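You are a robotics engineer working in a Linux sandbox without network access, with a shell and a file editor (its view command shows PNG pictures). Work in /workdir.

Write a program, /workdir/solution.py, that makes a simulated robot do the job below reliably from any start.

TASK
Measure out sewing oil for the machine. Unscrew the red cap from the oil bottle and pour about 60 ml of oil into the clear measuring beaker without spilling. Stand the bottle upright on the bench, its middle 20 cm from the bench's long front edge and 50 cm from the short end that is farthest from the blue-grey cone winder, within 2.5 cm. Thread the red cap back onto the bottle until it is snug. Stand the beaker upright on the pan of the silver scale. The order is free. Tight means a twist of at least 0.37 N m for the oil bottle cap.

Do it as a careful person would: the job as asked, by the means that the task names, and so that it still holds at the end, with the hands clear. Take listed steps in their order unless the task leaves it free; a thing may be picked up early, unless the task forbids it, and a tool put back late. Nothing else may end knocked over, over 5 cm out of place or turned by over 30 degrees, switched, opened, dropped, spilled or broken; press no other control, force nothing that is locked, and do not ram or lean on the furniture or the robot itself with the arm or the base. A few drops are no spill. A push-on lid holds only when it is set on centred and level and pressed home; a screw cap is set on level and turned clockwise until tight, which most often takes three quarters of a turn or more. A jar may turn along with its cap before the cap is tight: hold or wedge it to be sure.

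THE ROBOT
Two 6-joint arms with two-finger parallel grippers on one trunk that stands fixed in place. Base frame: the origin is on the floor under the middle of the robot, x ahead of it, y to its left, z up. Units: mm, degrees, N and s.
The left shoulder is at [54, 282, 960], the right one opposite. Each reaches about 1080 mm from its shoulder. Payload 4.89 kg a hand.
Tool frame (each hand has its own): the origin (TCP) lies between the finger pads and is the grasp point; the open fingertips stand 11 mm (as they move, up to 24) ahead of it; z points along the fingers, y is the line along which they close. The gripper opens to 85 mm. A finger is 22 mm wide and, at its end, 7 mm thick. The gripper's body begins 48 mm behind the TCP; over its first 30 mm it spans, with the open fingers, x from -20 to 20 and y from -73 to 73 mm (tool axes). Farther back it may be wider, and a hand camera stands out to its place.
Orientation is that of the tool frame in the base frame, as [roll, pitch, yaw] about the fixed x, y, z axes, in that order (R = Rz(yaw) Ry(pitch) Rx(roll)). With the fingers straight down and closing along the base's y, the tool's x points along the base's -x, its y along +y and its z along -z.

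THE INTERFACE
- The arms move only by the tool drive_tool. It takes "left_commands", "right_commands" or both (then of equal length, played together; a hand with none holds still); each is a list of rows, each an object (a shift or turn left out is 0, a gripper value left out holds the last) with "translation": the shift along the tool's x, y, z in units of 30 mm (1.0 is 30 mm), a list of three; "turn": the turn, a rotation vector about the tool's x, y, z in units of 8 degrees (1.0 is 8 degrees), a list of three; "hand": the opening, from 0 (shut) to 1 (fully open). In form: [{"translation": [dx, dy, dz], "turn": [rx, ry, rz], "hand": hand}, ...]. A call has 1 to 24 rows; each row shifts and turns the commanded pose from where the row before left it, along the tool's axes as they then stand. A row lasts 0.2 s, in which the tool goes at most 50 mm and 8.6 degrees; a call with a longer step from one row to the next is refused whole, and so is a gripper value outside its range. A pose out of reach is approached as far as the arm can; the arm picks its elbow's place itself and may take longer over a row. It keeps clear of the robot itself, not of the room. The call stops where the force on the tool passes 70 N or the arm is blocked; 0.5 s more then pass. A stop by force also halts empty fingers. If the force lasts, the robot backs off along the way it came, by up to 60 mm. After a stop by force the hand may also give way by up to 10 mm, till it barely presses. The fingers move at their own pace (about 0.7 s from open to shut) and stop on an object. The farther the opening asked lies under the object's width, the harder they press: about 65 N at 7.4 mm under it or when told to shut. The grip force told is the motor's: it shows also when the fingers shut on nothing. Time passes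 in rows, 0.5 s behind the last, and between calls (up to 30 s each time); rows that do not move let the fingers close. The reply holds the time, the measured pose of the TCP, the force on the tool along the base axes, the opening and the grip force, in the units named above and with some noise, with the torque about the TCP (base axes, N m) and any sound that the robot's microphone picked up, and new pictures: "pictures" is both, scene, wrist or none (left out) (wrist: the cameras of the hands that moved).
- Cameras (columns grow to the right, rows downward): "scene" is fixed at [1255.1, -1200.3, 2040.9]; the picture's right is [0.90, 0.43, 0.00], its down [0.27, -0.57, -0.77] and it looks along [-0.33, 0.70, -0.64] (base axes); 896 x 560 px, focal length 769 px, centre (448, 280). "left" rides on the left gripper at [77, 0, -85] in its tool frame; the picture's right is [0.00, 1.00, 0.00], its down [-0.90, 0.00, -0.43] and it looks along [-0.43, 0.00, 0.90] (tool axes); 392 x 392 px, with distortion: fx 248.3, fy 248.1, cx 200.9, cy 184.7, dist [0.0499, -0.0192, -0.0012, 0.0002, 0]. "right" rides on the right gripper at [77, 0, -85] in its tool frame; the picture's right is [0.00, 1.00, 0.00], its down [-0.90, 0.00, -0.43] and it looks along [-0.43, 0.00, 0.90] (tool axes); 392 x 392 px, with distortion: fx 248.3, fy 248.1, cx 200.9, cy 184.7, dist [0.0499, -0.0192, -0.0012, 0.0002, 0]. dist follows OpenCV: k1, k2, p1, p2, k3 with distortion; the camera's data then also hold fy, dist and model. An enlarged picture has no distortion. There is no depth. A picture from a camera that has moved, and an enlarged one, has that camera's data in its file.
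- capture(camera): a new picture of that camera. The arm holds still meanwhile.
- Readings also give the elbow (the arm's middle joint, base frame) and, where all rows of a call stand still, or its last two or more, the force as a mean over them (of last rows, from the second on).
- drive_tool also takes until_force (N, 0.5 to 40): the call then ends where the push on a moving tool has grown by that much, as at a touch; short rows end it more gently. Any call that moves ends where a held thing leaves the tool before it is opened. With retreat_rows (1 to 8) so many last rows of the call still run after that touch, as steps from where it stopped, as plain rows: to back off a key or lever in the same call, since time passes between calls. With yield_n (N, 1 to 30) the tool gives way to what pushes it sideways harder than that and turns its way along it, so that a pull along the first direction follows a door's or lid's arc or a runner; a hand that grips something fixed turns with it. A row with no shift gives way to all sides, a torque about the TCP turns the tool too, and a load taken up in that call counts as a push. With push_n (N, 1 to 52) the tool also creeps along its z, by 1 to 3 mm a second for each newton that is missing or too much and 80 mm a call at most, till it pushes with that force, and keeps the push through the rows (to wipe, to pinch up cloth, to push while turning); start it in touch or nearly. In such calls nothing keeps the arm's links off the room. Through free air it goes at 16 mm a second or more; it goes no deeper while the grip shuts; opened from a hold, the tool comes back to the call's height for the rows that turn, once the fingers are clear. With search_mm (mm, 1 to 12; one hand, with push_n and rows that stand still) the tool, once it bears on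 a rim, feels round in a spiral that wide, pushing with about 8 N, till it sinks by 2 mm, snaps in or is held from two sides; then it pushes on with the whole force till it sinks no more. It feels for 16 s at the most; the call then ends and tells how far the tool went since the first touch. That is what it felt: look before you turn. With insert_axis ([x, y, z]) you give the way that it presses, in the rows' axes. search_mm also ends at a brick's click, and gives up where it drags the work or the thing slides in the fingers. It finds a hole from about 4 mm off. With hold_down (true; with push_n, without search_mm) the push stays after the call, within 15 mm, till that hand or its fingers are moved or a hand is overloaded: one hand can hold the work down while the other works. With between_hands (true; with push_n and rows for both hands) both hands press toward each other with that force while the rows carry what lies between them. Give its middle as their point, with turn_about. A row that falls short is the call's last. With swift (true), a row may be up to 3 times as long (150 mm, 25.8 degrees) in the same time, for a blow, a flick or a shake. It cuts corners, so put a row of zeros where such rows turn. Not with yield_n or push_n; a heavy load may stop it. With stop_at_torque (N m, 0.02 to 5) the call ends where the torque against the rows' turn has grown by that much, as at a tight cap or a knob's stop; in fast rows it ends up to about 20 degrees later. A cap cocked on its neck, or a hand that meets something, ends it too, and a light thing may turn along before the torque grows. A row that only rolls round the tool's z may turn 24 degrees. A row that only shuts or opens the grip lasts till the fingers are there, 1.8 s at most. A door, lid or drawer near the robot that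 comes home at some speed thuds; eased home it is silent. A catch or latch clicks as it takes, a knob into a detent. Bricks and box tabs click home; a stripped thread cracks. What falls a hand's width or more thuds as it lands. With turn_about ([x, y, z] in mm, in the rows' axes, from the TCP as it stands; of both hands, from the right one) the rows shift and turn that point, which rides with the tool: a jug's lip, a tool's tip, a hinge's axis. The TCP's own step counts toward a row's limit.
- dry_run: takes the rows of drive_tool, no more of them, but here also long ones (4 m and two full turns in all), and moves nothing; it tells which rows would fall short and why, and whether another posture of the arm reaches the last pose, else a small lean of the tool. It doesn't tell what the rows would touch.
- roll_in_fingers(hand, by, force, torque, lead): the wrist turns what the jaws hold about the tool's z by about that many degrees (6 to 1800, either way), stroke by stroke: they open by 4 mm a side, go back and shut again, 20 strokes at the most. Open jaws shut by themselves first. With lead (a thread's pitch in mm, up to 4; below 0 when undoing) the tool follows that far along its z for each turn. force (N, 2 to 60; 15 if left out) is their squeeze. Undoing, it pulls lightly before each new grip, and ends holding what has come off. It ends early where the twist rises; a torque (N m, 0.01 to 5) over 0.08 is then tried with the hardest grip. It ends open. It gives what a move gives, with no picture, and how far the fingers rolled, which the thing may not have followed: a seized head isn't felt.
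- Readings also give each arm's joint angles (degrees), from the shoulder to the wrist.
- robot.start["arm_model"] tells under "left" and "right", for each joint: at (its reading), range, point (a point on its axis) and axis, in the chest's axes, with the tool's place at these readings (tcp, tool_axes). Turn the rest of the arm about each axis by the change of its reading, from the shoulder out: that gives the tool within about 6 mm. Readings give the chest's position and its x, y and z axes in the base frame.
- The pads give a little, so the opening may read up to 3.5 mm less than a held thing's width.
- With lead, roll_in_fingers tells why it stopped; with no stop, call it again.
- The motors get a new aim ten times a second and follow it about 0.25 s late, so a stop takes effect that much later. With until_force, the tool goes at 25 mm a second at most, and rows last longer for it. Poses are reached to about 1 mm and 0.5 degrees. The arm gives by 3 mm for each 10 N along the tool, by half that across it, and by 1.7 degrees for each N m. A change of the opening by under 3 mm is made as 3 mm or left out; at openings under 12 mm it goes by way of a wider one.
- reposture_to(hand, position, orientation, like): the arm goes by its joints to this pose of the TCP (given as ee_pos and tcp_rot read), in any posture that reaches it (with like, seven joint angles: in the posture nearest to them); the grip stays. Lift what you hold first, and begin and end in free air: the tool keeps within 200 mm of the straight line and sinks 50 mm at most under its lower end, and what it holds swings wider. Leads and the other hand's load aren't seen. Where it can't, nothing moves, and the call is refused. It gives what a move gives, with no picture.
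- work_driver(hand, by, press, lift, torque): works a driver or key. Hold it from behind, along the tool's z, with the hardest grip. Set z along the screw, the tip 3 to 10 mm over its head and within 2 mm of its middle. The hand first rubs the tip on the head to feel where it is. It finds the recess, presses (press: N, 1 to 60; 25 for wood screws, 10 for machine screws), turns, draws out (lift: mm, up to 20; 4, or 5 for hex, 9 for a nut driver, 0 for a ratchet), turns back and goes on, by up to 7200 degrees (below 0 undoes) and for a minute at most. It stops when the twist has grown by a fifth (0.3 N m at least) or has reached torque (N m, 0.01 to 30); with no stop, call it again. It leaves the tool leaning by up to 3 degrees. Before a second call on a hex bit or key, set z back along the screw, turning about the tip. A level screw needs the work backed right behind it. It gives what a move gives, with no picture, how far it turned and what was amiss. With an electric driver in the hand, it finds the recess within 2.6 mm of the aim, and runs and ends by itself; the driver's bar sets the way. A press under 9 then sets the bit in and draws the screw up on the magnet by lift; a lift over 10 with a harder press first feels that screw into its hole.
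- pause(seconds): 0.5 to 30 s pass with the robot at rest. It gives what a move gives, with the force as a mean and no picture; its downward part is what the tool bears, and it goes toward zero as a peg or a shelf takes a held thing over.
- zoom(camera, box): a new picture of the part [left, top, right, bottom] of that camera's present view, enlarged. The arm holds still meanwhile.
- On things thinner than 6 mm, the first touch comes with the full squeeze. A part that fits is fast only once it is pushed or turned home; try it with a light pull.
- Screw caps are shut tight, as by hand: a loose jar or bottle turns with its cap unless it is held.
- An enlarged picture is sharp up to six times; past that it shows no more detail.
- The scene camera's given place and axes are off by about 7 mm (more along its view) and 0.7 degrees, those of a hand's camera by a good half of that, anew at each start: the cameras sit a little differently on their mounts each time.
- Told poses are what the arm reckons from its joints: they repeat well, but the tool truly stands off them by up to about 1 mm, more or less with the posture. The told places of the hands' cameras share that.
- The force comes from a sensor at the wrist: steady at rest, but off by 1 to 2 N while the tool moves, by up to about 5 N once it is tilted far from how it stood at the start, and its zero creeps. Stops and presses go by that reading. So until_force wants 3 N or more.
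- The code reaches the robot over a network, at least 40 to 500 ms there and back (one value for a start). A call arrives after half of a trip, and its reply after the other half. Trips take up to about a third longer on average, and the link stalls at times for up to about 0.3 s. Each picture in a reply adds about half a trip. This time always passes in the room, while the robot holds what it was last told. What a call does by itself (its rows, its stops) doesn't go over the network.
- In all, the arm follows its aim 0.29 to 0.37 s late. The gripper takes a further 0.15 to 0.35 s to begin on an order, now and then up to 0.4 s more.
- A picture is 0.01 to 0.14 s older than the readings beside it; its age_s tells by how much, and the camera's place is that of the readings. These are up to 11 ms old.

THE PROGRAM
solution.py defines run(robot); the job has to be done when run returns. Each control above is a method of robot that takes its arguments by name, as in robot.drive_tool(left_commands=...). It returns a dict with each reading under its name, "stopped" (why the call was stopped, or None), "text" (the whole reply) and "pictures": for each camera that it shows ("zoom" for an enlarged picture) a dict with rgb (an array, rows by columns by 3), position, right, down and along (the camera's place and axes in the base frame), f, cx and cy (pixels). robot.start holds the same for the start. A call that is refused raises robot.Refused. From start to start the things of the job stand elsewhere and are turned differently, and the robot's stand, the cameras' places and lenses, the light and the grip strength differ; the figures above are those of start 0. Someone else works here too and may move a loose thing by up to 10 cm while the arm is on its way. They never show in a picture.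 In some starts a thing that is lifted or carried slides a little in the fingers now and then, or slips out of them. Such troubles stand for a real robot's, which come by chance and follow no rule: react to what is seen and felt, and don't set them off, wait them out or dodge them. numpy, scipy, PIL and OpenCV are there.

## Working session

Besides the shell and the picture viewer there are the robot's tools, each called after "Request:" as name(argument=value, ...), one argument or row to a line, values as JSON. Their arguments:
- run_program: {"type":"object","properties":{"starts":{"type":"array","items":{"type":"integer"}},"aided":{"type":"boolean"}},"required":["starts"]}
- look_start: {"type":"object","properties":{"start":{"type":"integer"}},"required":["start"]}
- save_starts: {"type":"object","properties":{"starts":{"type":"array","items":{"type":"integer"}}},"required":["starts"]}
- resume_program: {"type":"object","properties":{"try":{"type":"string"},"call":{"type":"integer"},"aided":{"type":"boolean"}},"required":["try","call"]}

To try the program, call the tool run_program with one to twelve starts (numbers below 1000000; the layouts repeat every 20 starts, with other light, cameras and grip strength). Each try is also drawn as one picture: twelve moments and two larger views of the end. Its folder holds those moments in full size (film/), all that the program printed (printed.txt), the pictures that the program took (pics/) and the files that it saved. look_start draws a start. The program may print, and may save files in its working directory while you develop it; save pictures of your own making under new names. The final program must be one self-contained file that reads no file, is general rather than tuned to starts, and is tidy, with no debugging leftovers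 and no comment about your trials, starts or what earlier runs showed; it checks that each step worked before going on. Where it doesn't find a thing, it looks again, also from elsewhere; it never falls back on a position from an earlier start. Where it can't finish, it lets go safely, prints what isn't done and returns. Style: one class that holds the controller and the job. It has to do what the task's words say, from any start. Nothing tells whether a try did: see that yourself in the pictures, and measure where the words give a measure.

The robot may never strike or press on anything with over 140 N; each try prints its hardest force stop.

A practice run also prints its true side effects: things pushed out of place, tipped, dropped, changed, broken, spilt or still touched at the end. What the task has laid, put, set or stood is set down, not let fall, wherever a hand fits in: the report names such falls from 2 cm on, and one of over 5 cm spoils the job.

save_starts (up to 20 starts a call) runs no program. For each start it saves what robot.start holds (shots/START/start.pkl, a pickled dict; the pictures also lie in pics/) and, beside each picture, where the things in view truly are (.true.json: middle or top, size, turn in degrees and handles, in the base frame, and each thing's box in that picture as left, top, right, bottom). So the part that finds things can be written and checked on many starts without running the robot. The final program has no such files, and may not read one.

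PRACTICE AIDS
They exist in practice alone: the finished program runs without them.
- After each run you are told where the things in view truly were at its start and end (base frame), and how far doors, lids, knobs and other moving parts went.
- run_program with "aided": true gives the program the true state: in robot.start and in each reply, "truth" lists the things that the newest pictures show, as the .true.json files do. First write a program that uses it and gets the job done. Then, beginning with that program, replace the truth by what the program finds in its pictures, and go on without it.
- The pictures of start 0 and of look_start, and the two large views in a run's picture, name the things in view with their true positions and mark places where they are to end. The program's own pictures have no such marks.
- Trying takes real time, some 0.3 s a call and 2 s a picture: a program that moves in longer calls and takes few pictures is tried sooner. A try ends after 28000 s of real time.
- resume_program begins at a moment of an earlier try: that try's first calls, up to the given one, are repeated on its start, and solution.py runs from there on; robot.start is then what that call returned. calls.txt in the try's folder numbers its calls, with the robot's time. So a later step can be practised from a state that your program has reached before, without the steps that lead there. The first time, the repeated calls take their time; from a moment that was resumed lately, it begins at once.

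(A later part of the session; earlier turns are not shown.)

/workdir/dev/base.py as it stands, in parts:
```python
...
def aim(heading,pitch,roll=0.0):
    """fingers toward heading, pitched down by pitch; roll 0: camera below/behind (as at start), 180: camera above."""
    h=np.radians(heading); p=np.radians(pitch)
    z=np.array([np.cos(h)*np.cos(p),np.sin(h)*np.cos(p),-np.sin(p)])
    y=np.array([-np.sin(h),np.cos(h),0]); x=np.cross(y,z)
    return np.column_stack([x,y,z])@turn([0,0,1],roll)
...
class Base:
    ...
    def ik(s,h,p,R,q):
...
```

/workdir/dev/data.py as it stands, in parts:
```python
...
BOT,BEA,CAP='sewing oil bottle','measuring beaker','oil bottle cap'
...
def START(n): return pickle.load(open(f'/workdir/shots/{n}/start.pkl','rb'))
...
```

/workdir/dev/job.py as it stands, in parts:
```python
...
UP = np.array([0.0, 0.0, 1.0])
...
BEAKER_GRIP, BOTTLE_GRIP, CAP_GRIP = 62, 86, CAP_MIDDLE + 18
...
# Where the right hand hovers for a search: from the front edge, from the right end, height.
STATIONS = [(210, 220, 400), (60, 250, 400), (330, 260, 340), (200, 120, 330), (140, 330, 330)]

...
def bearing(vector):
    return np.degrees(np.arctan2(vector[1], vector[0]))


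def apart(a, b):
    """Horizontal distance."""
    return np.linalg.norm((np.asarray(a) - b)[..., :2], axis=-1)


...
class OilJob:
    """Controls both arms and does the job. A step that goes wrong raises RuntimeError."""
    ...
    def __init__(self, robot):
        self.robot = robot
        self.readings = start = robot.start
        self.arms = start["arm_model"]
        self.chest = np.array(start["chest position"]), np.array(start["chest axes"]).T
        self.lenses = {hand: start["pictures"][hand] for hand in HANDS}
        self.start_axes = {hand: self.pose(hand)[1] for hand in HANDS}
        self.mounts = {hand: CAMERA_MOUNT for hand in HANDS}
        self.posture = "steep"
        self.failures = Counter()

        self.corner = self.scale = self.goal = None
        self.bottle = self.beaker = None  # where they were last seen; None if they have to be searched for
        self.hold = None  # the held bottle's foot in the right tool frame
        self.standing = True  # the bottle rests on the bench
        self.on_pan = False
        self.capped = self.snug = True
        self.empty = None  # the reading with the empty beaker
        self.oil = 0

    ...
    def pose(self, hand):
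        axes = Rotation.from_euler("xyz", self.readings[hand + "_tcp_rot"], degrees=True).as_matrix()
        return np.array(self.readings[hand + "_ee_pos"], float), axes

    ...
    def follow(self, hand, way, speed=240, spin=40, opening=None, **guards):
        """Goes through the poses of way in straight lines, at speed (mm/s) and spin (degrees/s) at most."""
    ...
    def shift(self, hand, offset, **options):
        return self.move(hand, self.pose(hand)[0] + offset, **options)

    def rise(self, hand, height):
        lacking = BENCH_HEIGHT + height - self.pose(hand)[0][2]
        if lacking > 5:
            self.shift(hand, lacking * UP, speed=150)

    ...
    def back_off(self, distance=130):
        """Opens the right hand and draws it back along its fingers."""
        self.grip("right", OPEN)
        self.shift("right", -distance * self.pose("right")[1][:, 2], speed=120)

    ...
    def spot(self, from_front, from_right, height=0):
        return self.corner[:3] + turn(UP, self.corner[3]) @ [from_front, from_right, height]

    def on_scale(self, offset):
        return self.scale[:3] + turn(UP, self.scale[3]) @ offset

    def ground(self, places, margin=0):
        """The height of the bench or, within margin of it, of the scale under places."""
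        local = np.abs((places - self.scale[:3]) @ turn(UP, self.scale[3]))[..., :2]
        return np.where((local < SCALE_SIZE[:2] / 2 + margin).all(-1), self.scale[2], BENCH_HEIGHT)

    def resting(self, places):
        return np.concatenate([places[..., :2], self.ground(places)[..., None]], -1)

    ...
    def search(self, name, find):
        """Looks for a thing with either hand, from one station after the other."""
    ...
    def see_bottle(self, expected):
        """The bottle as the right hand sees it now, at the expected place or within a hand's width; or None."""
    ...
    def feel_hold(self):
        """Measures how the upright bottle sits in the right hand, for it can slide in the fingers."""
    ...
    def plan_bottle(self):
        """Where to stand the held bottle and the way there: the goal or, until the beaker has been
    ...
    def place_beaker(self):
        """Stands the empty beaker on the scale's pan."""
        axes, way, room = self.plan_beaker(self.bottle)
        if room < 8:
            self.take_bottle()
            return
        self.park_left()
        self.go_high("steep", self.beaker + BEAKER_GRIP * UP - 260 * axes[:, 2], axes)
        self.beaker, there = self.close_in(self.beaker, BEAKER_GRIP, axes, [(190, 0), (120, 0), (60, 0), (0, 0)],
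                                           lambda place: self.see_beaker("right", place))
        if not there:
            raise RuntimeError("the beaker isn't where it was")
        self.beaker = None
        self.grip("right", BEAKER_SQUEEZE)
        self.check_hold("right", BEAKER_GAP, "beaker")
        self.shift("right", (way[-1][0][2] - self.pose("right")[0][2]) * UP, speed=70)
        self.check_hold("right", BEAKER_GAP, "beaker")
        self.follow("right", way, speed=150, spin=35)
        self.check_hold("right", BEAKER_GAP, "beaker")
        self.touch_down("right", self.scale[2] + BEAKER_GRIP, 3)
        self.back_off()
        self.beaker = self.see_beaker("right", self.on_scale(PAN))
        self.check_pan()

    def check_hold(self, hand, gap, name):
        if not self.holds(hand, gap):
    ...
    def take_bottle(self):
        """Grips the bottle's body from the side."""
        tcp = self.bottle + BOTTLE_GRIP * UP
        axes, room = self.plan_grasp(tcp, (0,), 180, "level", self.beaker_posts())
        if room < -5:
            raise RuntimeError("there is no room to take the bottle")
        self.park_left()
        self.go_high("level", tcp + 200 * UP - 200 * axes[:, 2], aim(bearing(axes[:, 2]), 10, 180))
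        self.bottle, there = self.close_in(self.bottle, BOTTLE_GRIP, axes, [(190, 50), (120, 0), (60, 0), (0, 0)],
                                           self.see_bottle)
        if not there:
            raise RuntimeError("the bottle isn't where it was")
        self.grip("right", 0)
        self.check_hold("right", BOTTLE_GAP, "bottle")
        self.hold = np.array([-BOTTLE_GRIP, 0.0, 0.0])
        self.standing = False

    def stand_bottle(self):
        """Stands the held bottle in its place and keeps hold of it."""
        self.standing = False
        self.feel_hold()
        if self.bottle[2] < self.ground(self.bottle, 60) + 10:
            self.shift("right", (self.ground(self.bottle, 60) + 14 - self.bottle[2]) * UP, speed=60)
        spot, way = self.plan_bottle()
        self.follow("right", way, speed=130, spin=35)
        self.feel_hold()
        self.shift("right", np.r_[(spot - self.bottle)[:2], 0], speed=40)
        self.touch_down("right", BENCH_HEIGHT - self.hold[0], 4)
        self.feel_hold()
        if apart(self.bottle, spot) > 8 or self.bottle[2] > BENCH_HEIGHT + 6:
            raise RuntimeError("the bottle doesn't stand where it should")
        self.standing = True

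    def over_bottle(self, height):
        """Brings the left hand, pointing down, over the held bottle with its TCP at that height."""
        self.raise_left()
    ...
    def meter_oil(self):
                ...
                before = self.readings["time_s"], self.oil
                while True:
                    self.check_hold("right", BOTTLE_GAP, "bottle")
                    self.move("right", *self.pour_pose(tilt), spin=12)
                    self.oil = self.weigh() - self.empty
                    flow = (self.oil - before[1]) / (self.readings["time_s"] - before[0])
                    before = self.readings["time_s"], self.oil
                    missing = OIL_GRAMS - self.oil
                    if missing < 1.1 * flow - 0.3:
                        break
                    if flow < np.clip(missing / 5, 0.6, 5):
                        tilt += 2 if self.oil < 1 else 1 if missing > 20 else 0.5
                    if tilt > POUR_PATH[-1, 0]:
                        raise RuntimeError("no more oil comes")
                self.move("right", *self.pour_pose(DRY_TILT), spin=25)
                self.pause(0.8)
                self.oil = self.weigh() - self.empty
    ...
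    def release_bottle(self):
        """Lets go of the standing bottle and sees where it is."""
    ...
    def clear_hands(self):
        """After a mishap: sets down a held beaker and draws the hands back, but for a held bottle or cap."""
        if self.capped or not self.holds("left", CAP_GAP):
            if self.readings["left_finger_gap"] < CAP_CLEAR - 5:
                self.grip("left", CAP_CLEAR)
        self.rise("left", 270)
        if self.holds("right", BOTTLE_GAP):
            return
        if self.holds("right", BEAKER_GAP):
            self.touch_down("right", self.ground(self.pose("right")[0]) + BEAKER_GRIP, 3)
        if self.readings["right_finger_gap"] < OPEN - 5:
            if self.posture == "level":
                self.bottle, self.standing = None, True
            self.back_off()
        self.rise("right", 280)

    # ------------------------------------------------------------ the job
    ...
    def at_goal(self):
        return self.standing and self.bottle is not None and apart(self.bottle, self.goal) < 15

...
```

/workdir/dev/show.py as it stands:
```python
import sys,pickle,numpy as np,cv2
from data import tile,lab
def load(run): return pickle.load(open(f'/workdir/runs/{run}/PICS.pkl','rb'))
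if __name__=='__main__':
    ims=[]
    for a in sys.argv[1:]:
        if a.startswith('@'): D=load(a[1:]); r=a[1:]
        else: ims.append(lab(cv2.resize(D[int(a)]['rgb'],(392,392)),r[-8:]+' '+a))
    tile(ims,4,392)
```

```bash
cd /workdir/dev; cat > o4.py <<'E'
import numpy as np, job as J, itertools
from base import Base
from data import START
np.set_printoptions(precision=0,sign=' ',linewidth=220,suppress=True)
class R: pass
r=R(); r.start=START(0); b=Base(r); j=J.OilJob(r)
print(r.start['arm_model']['left']['range'],r.start['arm_model']['right']['range'])
q0={h:r.start[h+'_joint angles'] for h in('left','right')}
def worst(h,f):
    o=[]
    for x,y in itertools.product((670,720,770),(400,450,500)):
        j.corner=np.array([x-230,y-750,800,0.]); j.scale=np.array([x+190,y-640,818,0.])
        q=b.ik(h,*f(),q0[h]); o.append(np.nan if q is None else q[3])
    return np.array(o)
import sys
for st in J.STATIONS+[(20,250,240),(70,230,240),(180,200,380),(190,200,370),(170,200,390),(260,220,320),(200,120,330),(110,300,330)]:
    print(st,'R',worst('right',lambda:(j.spot(*st),J.aim(0,90))),'L',worst('left',lambda:(j.spot(st[0],st[1]+360,st[2]),J.aim(0,90))))
for fr,h in((950,65),(1050,45),(850,80)): print('goal',worst('left',lambda:(j.spot(30,fr,400),J.aim(h,55))))
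print('park',worst('left',lambda:(j.spot(60,760,380),J.aim(0,90))))
print('over',worst('left',lambda:(j.spot(200,500,275),J.aim(-20,90))))
def watch(k):
    eye = j.on_scale(J.PAN) + [-178, 260, 262] + k * np.array([-25, -10, 10])
    sight = (j.on_scale(J.PAN) + j.on_scale(J.DISPLAY)) / 2 + 20 * J.UP - eye
    axes = J.aim(J.bearing(sight), np.degrees(np.arctan2(-sight[2], np.hypot(*sight[:2]))) + 6)
    return eye-axes@J.CAMERA_MOUNT,axes
for k in range(4): print('watch',worst('left',lambda:watch(k)))
E
python o4.py; cd ../runs; for n in 0 2 3 4 9; do echo "start $n"; grep read_display 015_start$n/log.txt | awk '{printf "%s:%s@%s ", $(NF-6), $(NF-3), $(NF-1)}'; echo; done
```

```text
[[-170.0, 170.0], [-95.0, 112.0], [0.0, 0.0], [2.0, 164.0], [-66.0, 273.0], [-170.0, 170.0], [-175.0, 175.0]] [[-170.0, 170.0], [-95.0, 112.0], [0.0, 0.0], [2.0, 164.0], [-66.0, 273.0], [-170.0, 170.0], [-175.0, 175.0]]
(210, 220, 400) R [ 54.  49.  41.  42.  35.  24.  24.   7.  nan] L [ 63.  65.  67.  52.  55.  57.  38.  42.  44.]
(60, 250, 400) R [ 76.  71.  65.  69.  64.  57.  61.  55.  48.] L [ 87.  88.  90.  80.  82.  83.  73.  75.  76.]
(330, 260, 340) R [ 28.  12.  nan  nan  nan  nan  nan  nan  nan] L [ 49.  51.  53.  32.  35.  37.  nan  nan  nan]
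(200, 120, 330) R [ 76.  73.  69.  67.  63.  59.  56.  52.  47.] L [ 69.  73.  76.  59.  63.  67.  47.  52.  56.]
(140, 330, 330) R [ 67.  60.  52.  58.  50.  40.  47.  38.  24.] L [ 90.  90.  90.  82.  83.  83.  73.  74.  74.]
(20, 250, 240) R [ 103.   98.   93.   97.   92.   87.   90.   85.   80.] L [ 114.  116.  117.  108.  110.  111.  101.  103.  104.]
(70, 230, 240) R [ 99.  94.  89.  92.  87.  82.  85.  80.  74.] L [ 107.  109.  111.  100.  102.  104.   93.   95.   96.]
(180, 200, 380) R [ 66.  61.  55.  56.  51.  44.  44.  37.  28.] L [ 70.  73.  75.  61.  64.  66.  50.  53.  56.]
(190, 200, 370) R [ 66.  61.  55.  56.  50.  44.  43.  37.  27.] L [ 70.  73.  75.  61.  64.  66.  49.  53.  55.]
(170, 200, 390) R [ 66.  61.  55.  56.  51.  44.  45.  38.  28.] L [ 70.  73.  75.  61.  64.  66.  50.  54.  56.]
(260, 220, 320) R [ 58.  53.  46.  46.  39.  29.  28.  15.  nan] L [ 66.  69.  71.  55.  58.  60.  41.  44.  47.]
(200, 120, 330) R [ 76.  73.  69.  67.  63.  59.  56.  52.  47.] L [ 69.  73.  76.  59.  63.  67.  47.  52.  56.]
(110, 300, 330) R [ 75.  69.  62.  67.  61.  53.  58.  51.  42.] L [ 93.  94.  95.  86.  87.  87.  78.  79.  79.]
goal [ 112.  111.  109.  107.  106.  104.  101.  100.   98.]
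goal [ 112.  109.  105.  107.  104.  101.  102.   99.   95.]
goal [ 106.  107.  108.  100.  101.  102.   94.   95.   95.]
park [ 93.  93.  92.  87.  87.  86.  80.  80.  79.]
over [ 78.  82.  84.  69.  73.  75.  58.  62.  65.]
watch [ 73.  78.  83.  63.  68.  73.  50.  57.  62.]
watch [ 76.  81.  86.  66.  72.  76.  54.  61.  66.]
watch [ 78.  84.  88.  69.  75.  80.  58.  64.  70.]
watch [ 80.  86.  91.  71.  77.  82.  61.  68.  73.]
start 0
98.3]:25@0.3 113.2]:25@69.9 114.6]:25@71.8 115.6]:25@74.1 116.5]:25@76.0 117.5]:25@78.1 118.5]:25@79.8 119.5]:25@82.0 120.5]:25@84.1 121.5]:27@86.1 122.4]:34@87.0 123.4]:41@86.9 124.4]:44@86.9 125.4]:48@88.1 126.4]:54@89.2 127.4]:60@89.1 128.4]:64@88.6 129.3]:65@89.0 130.3]:68@89.5 131.3]:71@89.5 132.3]:73@89.4 133.4]:74@89.7 134.3]:76@89.4 135.3]:77@89.8 136.3]:78@89.3 139.3]:77@70.2 
start 2
140.0]:25@0.1 158.8]:25@70.0 160.5]:25@72.1 162.4]:25@73.8 164.3]:25@76.4 166.1]:25@77.9 167.9]:25@80.0 169.6]:25@81.8 171.4]:25@84.0 173.1]:26@86.1 174.8]:34@87.1 176.6]:41@88.1 178.3]:48@88.8 180.1]:55@89.8 181.8]:65@91.2 183.7]:72@91.1 185.4]:76@91.1 187.1]:79@90.7 191.3]:78@70.3 
start 3
90.7]:25@0.1 105.4]:25@70.5 106.4]:25@71.8 107.3]:25@74.0 108.3]:25@75.8 109.3]:25@78.2 110.2]:25@79.9 111.2]:25@82.1 112.2]:25@84.0 113.2]:25@85.7 114.2]:32@88.1 115.2]:40@88.1 116.1]:45@88.1 117.1]:48@88.1 118.1]:51@88.8 119.2]:57@90.0 120.2]:62@90.1 121.1]:66@90.1 122.1]:68@89.7 123.1]:70@90.5 124.0]:73@90.8 125.0]:75@90.4 126.0]:77@90.4 129.1]:76@70.2 
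start 4
116.9]:25@0.0 135.9]:25@69.7 137.4]:25@72.0 138.9]:25@74.0 140.4]:25@76.0 141.9]:25@78.1 143.4]:25@80.1 144.9]:25@81.7 146.4]:32@84.0 147.8]:41@84.9 149.3]:49@85.4 150.8]:54@84.9 152.3]:58@85.7 153.8]:64@87.3 155.4]:70@86.8 157.0]:73@87.2 158.4]:77@87.2 162.1]:77@69.9 
start 9
107.6]:25@0.0 122.8]:25@70.0 123.9]:25@72.2 125.0]:25@73.7 126.1]:25@76.0 127.2]:25@78.1 128.2]:25@80.1 129.3]:25@82.0 130.4]:25@83.8 131.5]:25@85.9 132.6]:30@88.1 133.7]:39@89.1 134.8]:46@89.0 136.0]:51@89.0 137.1]:54@90.0 138.2]:60@91.0 139.3]:66@91.0 140.3]:70@91.0 141.5]:73@91.0 142.6]:75@90.9 143.7]:77@91.0 146.9]:76@70.1 
```

```bash
cd /workdir/runs; for n in 3 4 9; do echo "=== $n"; grep -E "STEP|PRINT|hold|fit_beaker|cap |guarded|TEXT|STOP|cap_h|fit_scale" 015_start$n/log.txt | cut -c1-130 | grep -v "^.*STEP clear" | awk 'NR>4' | head -48; done 2>&1 | head -120
```

```text
=== 3
[ 24  18.6]     fit_beaker p12 [706.7 -10.7 800. ] 0.79 err[beaker] [ 0.7  2.3 -0.5] (0.0s)
[ 24  18.6] STEP place_beaker
[ 28  25.6]     fit_beaker p13 [707.4 -12.1 800. ] 0.66 err[beaker] [ 1.4  0.9 -0.5] (0.0s)
[ 30  27.0]     fit_beaker p14 [705.6 -11.9 800. ] 0.70 err[beaker] [-0.4  1.1 -0.5] (0.0s)
[ 32  28.4]     fit_beaker p15 [705.6 -12.4 800. ] 0.66 err[beaker] [-0.4  0.6 -0.5] (0.0s)
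[ 34  30.0]     fit_beaker p16 [706.4 -12.2 800. ] 0.65 err[beaker] [ 0.4  0.8 -0.5] (0.0s)
[ 38  37.0]    guarded right True [ 928.7 -183.8  880.9] [-0.9, -0.1, 2.0]
[ 41  40.3]     fit_beaker p17 [ 927.3 -182.8  818. ] 0.73 err[beaker] [-0.7  0.2 -0.5] (0.0s)
[ 41  40.3] STEP take_bottle
[ 52  55.9] STEP stand_bottle
[ 53  55.9]    hold [-85.9  -0.5   2.3]
[ 56  59.4]    hold [-85.9  -0.2   3. ]
[ 58  62.3]    guarded right True [689.4 201.1 886.8] [-1.6, 0.7, 3.4]
[ 59  62.3]    hold [-85.9  -0.3   2.7]
[ 59  62.3] STEP unscrew
[ 72  84.4]    guarded left False [691.7 201.5 993.1] [-0.2, 0.1, -0.4]
[ 74  88.1] STEP pour
[ 75  88.1]    cap_height None torque [-0.03, 0.06, -0.01]
[ 77  90.7]     fit_beaker p28 [ 929.2 -186.6  818. ] 0.57 err[beaker] [ 1.2 -3.6 -0.5] (0.0s)
[ 82  98.7]    hold [-86.   -0.3   3.7]
[ 83  98.7]     fit_beaker p31 [ 928.4 -186.1  818. ] 0.60 err[beaker] [ 0.4 -3.1 -0.5] (0.0s)
[135 139.8] STEP stand_bottle
[136 139.8]    hold [-86.1   0.2   4.7]
[138 141.1]    hold [-86.1   0.4   4.8]
[140 144.2]    guarded right True [687.2 200.2 886.7] [-1.4, 0.6, 3.5]
[141 144.2]    hold [-86.    0.    4.3]
[141 144.2] STEP recap
[145 150.3]     fit_red p58 cap [690.4 202.8 848.9] 0.54 err[le cap] [-0.6 -0.2 -0.5] (0.0s)
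[147 151.3]     fit_red p59 cap [688.6 201.2 848.8] 0.56 err[le cap] [-0.4  0.2 -0.6] (0.0s)
[150 156.1]    guarded left True [689.2 201.7 973.8] [0.5, -0.1, 0.8]
[165 175.0]    cap_height 5.299999999999983 torque [-0.07, 0.03, 0.0]
[165 175.0] STEP release_bottle
[169 180.5] PRINT Poured 51 g of oil. All is done.
=== 4
[ 28  32.7]     fit_beaker p14 [ 552.3 -235.   800. ] 0.77 err[beaker] [ 1.3  1.  -0.5] (0.0s)
[ 28  32.7] STEP place_beaker
[ 32  39.0]     fit_beaker p15 [ 551.1 -236.4  800. ] 0.71 err[beaker] [ 0.1 -0.4 -0.5] (0.0s)
[ 34  40.9]     fit_beaker p16 [ 550.5 -236.7  800. ] 0.70 err[beaker] [-0.5 -0.7 -0.5] (0.0s)
[ 36  42.7]     fit_beaker p17 [ 550.4 -236.6  800. ] 0.70 err[beaker] [-0.6 -0.6 -0.5] (0.0s)
[ 38  45.0]     fit_beaker p18 [ 551.9 -235.2  800. ] 0.49 err[beaker] [ 0.9  0.8 -0.5] (0.0s)
[ 42  54.3]    guarded right True [ 926.1 -187.   879.3] [0.6, 0.9, 1.0]
[ 45  58.0]     fit_beaker p19 [ 929.3 -186.8  818. ] 0.76 err[beaker] [ 0.3 -0.8 -0.5] (0.0s)
[ 45  58.0] STEP take_bottle
[ 56  75.1] STEP stand_bottle
[ 57  75.1]    hold [-84.7  -0.5   2.7]
[ 60  79.0]    hold [-84.7  -0.5   2.3]
[ 62  82.5]    guarded right True [689.8 199.5 886.1] [2.7, 0.9, 1.3]
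[ 63  82.5]    hold [-84.7  -0.4   2.2]
[ 63  82.5] STEP unscrew
[ 76 109.5]    guarded left False [692.4 200.6 992.1] [-0.5, 0.0, -0.8]
[ 78 113.8] STEP pour
[ 79 113.8]    cap_height None torque [0.04, -0.05, -0.01]
[ 81 116.9]     fit_beaker p30 [ 929.4 -189.   818. ] 0.59 err[beaker] [ 0.4 -3.  -0.5] (0.0s)
[ 86 127.1]    hold [-86.4  -0.1   0.2]
[ 87 127.1]     fit_beaker p33 [ 929.4 -189.1  818. ] 0.61 err[beaker] [ 0.4 -3.1 -0.5] (0.0s)
[127 173.6] STEP stand_bottle
[128 173.6]    hold [-90.8  -0.1  -8. ]
[130 175.4]    hold [-90.8   0.1  -8.1]
[132 178.7]    guarded right True [697.  206.8 893.4] [3.3, 0.6, 1.6]
[133 178.7]    hold [-90.7  -0.2  -7.9]
[133 178.7] STEP recap
[137 185.9]     fit_red p54 cap [692.1 202.3 854.7] 0.44 err[le cap] [ 0.1  0.3 -0.7] (0.0s)
[139 187.4]     fit_red p55 cap [691.1 201.3 854.6] 0.48 err[le cap] [ 1.1  0.3 -0.8] (0.0s)
[142 192.5]    guarded left True [691.2 201.8 977.5] [-0.6, 0.4, 0.7]
[143 199.3] STOPPED drive_tool stopped in row 3 (left hand): it sank and bears again, or is held from two sides; the commanded pos
[158 222.0]    cap_height 5.099999999999994 torque [0.01, -0.05, 0.0]
[158 222.0] STEP release_bottle
[162 228.8] PRINT Poured 52 g of oil. All is done.
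=== 9
[ 24  21.6]     fit_beaker p12 [638.9 -49.8 800. ] 0.68 err[beaker] [-0.1 -0.8 -0.5] (0.0s)
[ 24  21.6] STEP place_beaker
[ 28  30.6]     fit_beaker p13 [639.4 -51.  800. ] 0.74 err[beaker] [ 0.4 -2.  -0.5] (0.0s)
[ 30  32.1]     fit_beaker p14 [640.3 -50.  800. ] 0.76 err[beaker] [ 1.3 -1.  -0.5] (0.0s)
[ 32  34.5]     fit_beaker p15 [648.2 -57.6 800. ] 0.06 err[beaker] [44.2 49.4 -0.5] (0.0s)
[ 32  34.5]     fit_beaker p15 [ 604.7 -107.8  800. ] 0.67 err[beaker] [ 0.7 -0.8 -0.5] (0.1s)
[ 33  36.6] PRINT place_beaker: the beaker isn't where it was
[ 34  37.8] STEP place_beaker
[ 37  40.1]     fit_beaker p16 [ 604.2 -108.6  800. ] 0.67 err[beaker] [ 0.2 -1.6 -0.5] (0.0s)
[ 39  41.7]     fit_beaker p17 [ 604.4 -108.3  800. ] 0.71 err[beaker] [ 0.4 -1.3 -0.5] (0.0s)
[ 41  43.1]     fit_beaker p18 [ 605.  -108.2  800. ] 0.69 err[beaker] [ 1.  -1.2 -0.5] (0.0s)
[ 43  44.9]     fit_beaker p19 [ 605.8 -107.7  800. ] 0.61 err[beaker] [ 1.8 -0.7 -0.5] (0.0s)
[ 47  52.9]    guarded right True [ 976.1 -189.5  880. ] [2.9, 0.2, 0.5]
[ 50  56.3]     fit_beaker p20 [ 978.  -190.9  818. ] 0.77 err[beaker] [ 0.  -1.9 -0.5] (0.0s)
[ 50  56.3] STEP take_bottle
[ 61  71.1] STEP stand_bottle
[ 62  71.1]    hold [-84.1  -0.1   2.7]
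[ 65  75.0]    hold [-84.9  -0.2   2.3]
[ 67  78.0]    guarded right True [739.7 198.  886.8] [9.0, -5.5, -0.6]
[ 68  78.0]    hold [-84.8  -0.2   2.2]
[ 68  78.0] STEP unscrew
[ 81 101.0]    guarded left False [741.7 200.6 993. ] [0.0, 0.0, -0.2]
[ 83 104.9] STEP pour
[ 84 104.9]    cap_height None torque [0.02, 0.01, -0.01]
[ 86 107.6]     fit_beaker p31 [ 977.1 -191.3  818. ] 0.64 err[beaker] [-0.9 -2.3 -0.5] (0.0s)
[ 91 115.9]    hold [-85.3  -0.    4.7]
[ 92 115.9]     fit_beaker p34 [ 979.2 -191.7  818. ] 0.65 err[beaker] [ 1.2 -2.7 -0.5] (0.0s)
[140 157.9] STEP stand_bottle
[141 157.9]    hold [-85.4  -0.1   3.5]
[143 159.3]    hold [-85.4  -0.2   3.6]
[145 162.3]    guarded right True [739.1 197.1 887.1] [9.7, -5.6, -0.8]
[146 162.3]    hold [-85.5  -0.2   3.9]
[146 162.3] STEP recap
[150 168.8]     fit_red p59 cap [743.1 200.  847.2] 0.55 err[le cap] [ 1.1  1.  -0.2] (0.0s)
[152 169.9]     fit_red p60 cap [741.8 200.6 847.1] 0.54 err[le cap] [ 0.8  0.6 -0.3] (0.0s)
[155 174.7]    guarded left True [740.  199.7 975.3] [0.4, -0.6, -3.1]
[170 195.7]    cap_height 5.299999999999983 torque [0.07, 0.0, -0.01]
[170 195.7] STEP release_bottle
[174 201.7] PRINT Poured 51 g of oil. All is done.
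```

```bash
cd /workdir/dev; cat > rel.py <<'E'
import sys,numpy as np
from show import load
from data import BOT,BEA,CAP
np.set_printoptions(precision=1,sign=' ',linewidth=220,suppress=True)
D=load(sys.argv[1]); last=None
for i,p in enumerate(D):
    t=p['truth'].get(BOT); c=p['truth'].get(CAP)
    if t and p['cam']=='right' and i>int(sys.argv[2]):
        tcp,R=p['tool']; print(i,p['call'],'bottle rel',(np.array(t['centre'])-tcp)@R,'tilt',t['tilt'],'at',t['centre'])
    elif c and p['cam']=='left' and i>int(sys.argv[2]):
        tcp,R=p['tool']; x=(np.array(c['centre'])-tcp)@R
        if last is None or np.linalg.norm(x-last)>1.5: print(i,p['call'],'   cap rel',x,'tilt',c['tilt'])
        last=x
E
python rel.py 015_start4 22; python show.py @015_start4 32 50 51 53 54 55 56 57
```

```text
23 55 bottle rel [-7.3  0.5  2.2] tilt 0 at [778.0, 126.0, 879.0]
24 57 bottle rel [-7.3  0.3  2.8] tilt 0 at [778.0, 126.0, 879.0]
25 60 bottle rel [-7.2  0.8  3.3] tilt 0 at [694.0, 203.0, 891.0]
26 63 bottle rel [-7.1  0.5  2.6] tilt 0 at [692.0, 201.0, 879.0]
27 68    cap rel [-1.2 -0.9 52. ] tilt 0
28 70    cap rel [  1.4   0.7  52.1] tilt 0
29 79 bottle rel [-7.1  0.   2.8] tilt 0 at [692.0, 201.0, 879.0]
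30 81    cap rel [-0.6  0.1 17.7] tilt 44
32 86 bottle rel [-9. -0.  2.] tilt 2 at [966.0, -268.0, 914.0]
51 128 bottle rel [-12.6   0.5  -1.8] tilt 5 at [690.0, 199.0, 891.0]
52 130 bottle rel [-12.9   0.4  -2.5] tilt 5 at [691.0, 199.0, 891.0]
53 133 bottle rel [-13.4   0.6  -2.1] tilt 5 at [696.0, 205.0, 880.0]
54 137    cap rel [  0.4   0.2  10.6] tilt 1
56 158 bottle rel [-12.3   0.1  -3.2] tilt 2 at [694.0, 203.0, 880.0]
57 161 bottle rel [-12.8  -1.  130.5] tilt 0 at [696.0, 206.0, 879.0]
```

View /workdir/dev/v.png

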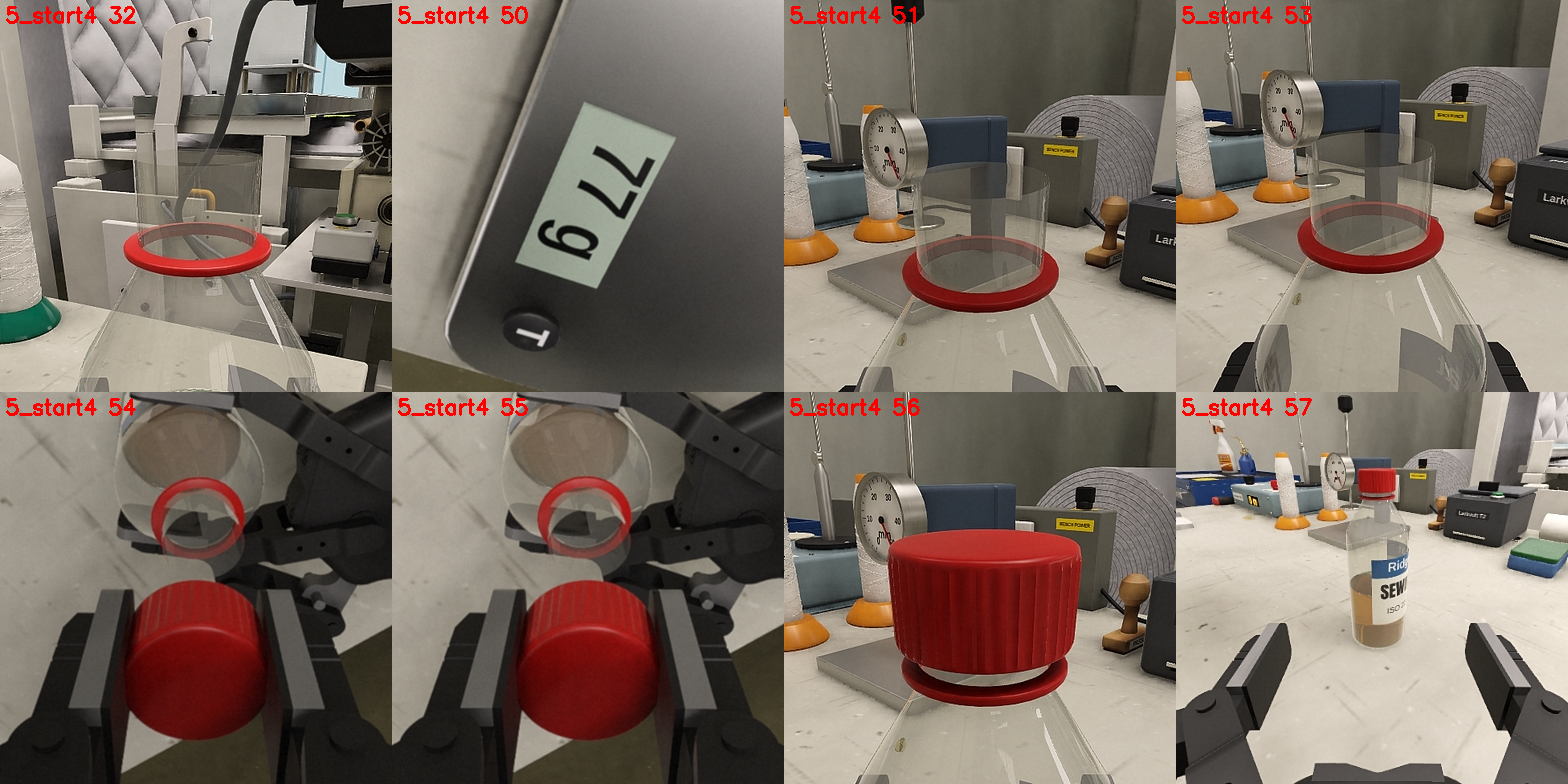

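```bash
cd /workdir/dev; cat > ed.py <<'E'
s=open('/workdir/dev/job.py').read()
def rep(a,b,n=1):
    global s
    assert s.count(a)==n,(s.count(a),a)
    s=s.replace(a,b)
    open('/workdir/dev/job.py','w').write(s)
E
python - <<'E'
from ed import rep
rep("STATIONS = [(210, 220, 400), (60, 250, 400), (330, 260, 340), (200, 120, 330), (140, 330, 330)]",
    "STATIONS = [(170, 200, 390), (60, 260, 400), (200, 120, 330), (110, 300, 330), (0, 140, 380)]")
rep("if missing < 1.1 * flow - 0.3:","if missing < 0.9 * flow - 1:")
rep('''        self.hold = np.array([-BOTTLE_GRIP, 0.0, 0.0])
        self.standing = False

    def stand_bottle(self):
        """Stands the held bottle in its place and keeps hold of it."""
        self.standing = False
        self.feel_hold()
        if self.bottle[2] < self.ground(self.bottle, 60) + 10:
            self.shift("right", (self.ground(self.bottle, 60) + 14 - self.bottle[2]) * UP, speed=60)
        spot, way = self.plan_bottle()
        self.follow("right", way, speed=130, spin=35)
''','''        self.hold = np.array([-BOTTLE_GRIP, 0.0, 0.0])
        self.feel_hold()
        self.first_hold = self.hold
        self.standing = self.on_pan and apart(self.bottle, self.goal) < 12

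    def stand_bottle(self):
        """Stands the held bottle in its place and keeps hold of it, unless it has slid in the fingers."""
        self.standing = False
        self.feel_hold()
        if self.bottle[2] < self.ground(self.bottle, 60) + 10:
            self.shift("right", (self.ground(self.bottle, 60) + 14 - self.bottle[2]) * UP, speed=60)
        spot, way = self.plan_bottle()
        self.follow("right", way, speed=130, spin=35)
''')
rep('''            raise RuntimeError("the bottle doesn't stand where it should")
        self.standing = True
''','''            raise RuntimeError("the bottle doesn't stand where it should")
        self.standing = True
        if np.linalg.norm(self.hold - self.first_hold) > 4:  # it may lean, and rights itself when let go
            self.release_bottle()
''')
rep('''        self.hold = None  # the held bottle's foot in the right tool frame
        self.standing = True  # the bottle rests on the bench
''','''        self.hold = self.first_hold = None  # the held bottle's foot in the right tool frame: now, and when gripped
        self.standing = True  # the bottle rests on the bench and needn't be carried on
''')
rep("apart(self.bottle, self.goal) < 15","apart(self.bottle, self.goal) < 14")
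rep('''            if self.posture == "level":
                self.bottle, self.standing = None, True
            self.back_off()
        self.rise("right", 280)
''','''            self.back_off()
            if self.posture == "level":
                self.bottle, self.standing = self.see_bottle(self.resting(self.pose("right")[0] + 130 * self.pose("right")[1][:, 2])), True
        self.rise("right", 280)
''')
rep('''            self.back_off()
            if self.posture == "level":
                self.bottle, self.standing = self.see_bottle(self.resting(self.pose("right")[0] + 130 * self.pose("right")[1][:, 2])), True
''','''            lost_at = self.resting(self.pose("right")[0])
            self.back_off()
            if self.posture == "level":
                self.bottle, self.standing = self.see_bottle(lost_at), True
''')
E
cat > sumy.py <<'E'
import sys,glob,re
for d in sorted(glob.glob(f'/workdir/runs/{sys.argv[1]}_start*'),key=lambda x:int(x.split('start')[1])):
    L=open(d+'/log.txt').read().split('\n'); o=[]
    def sc(name,pat=''):
        v=[float(m.group(1)) for l in L if name in l and pat in l for m in [re.search(r'\] (-?\d\.\d\d) ',l.split(name)[1])] if m]
        return f'{min(v):.2f}' if v else '-'
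    print(d.split('/')[-1],'mount',sc('fit_mount'),'corner',sc('fit_corner'),'scale',sc('fit_scale'),'red',sc('fit_red'),'beaker',sc('fit_beaker'),'capH',[l.split('cap_height')[1].split()[0][:4] for l in L if 'cap_height' in l],'steps',''.join(l.split('STEP ')[1][0]+l.split('STEP ')[1][2]+' ' for l in L if 'STEP' in l))
    for l in L:
        if any(w in l for w in('PRINT','STOPPED','TEXT','Error')) and 'All is done' not in l: print('     ',l[:170])
E
python sumy.py 015 | cut -c1-200 | grep -v "survey\|out of reach"
```

```text
015_start0 mount 0.68 corner 0.97 scale 0.85 red 0.39 beaker 0.54 capH ['None', '5.19'] steps sr fn pa tk sa us pu sa rc rl 
015_start1 mount 0.68 corner 0.98 scale - red - beaker - capH [] steps sr ce sr ce sr ce sr ce 
      [ 68  80.4] PRINT Poured 0 g of oil. Not done: stand the beaker on the scale; pour 60 ml of oil; stand the bottle in its place.
015_start2 mount 0.62 corner 0.97 scale 0.87 red 0.41 beaker 0.14 capH ['None', '5.29'] steps sr fn pa ce fn pa tk sa us pu sa rc rl 
      [ 33  44.8] PRINT place_beaker: the beaker isn't where it was
015_start3 mount 0.68 corner 0.97 scale 0.87 red 0.42 beaker 0.57 capH ['None', '5.29'] steps sr fn pa tk sa us pu sa rc rl 
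015_start4 mount 0.69 corner 0.97 scale 0.88 red 0.43 beaker 0.49 capH ['None', '5.09'] steps sr fn pa tk sa us pu sa rc rl 
      [143 199.3] STOPPED drive_tool stopped in row 3 (left hand): it sank and bears again, or is held from two sides; the commanded pose is now the measured one
015_start9 mount 0.68 corner 0.97 scale 0.87 red 0.37 beaker 0.06 capH ['None', '5.29'] steps sr fn pa ce pa tk sa us pu sa rc rl 
      [ 33  36.6] PRINT place_beaker: the beaker isn't where it was
```

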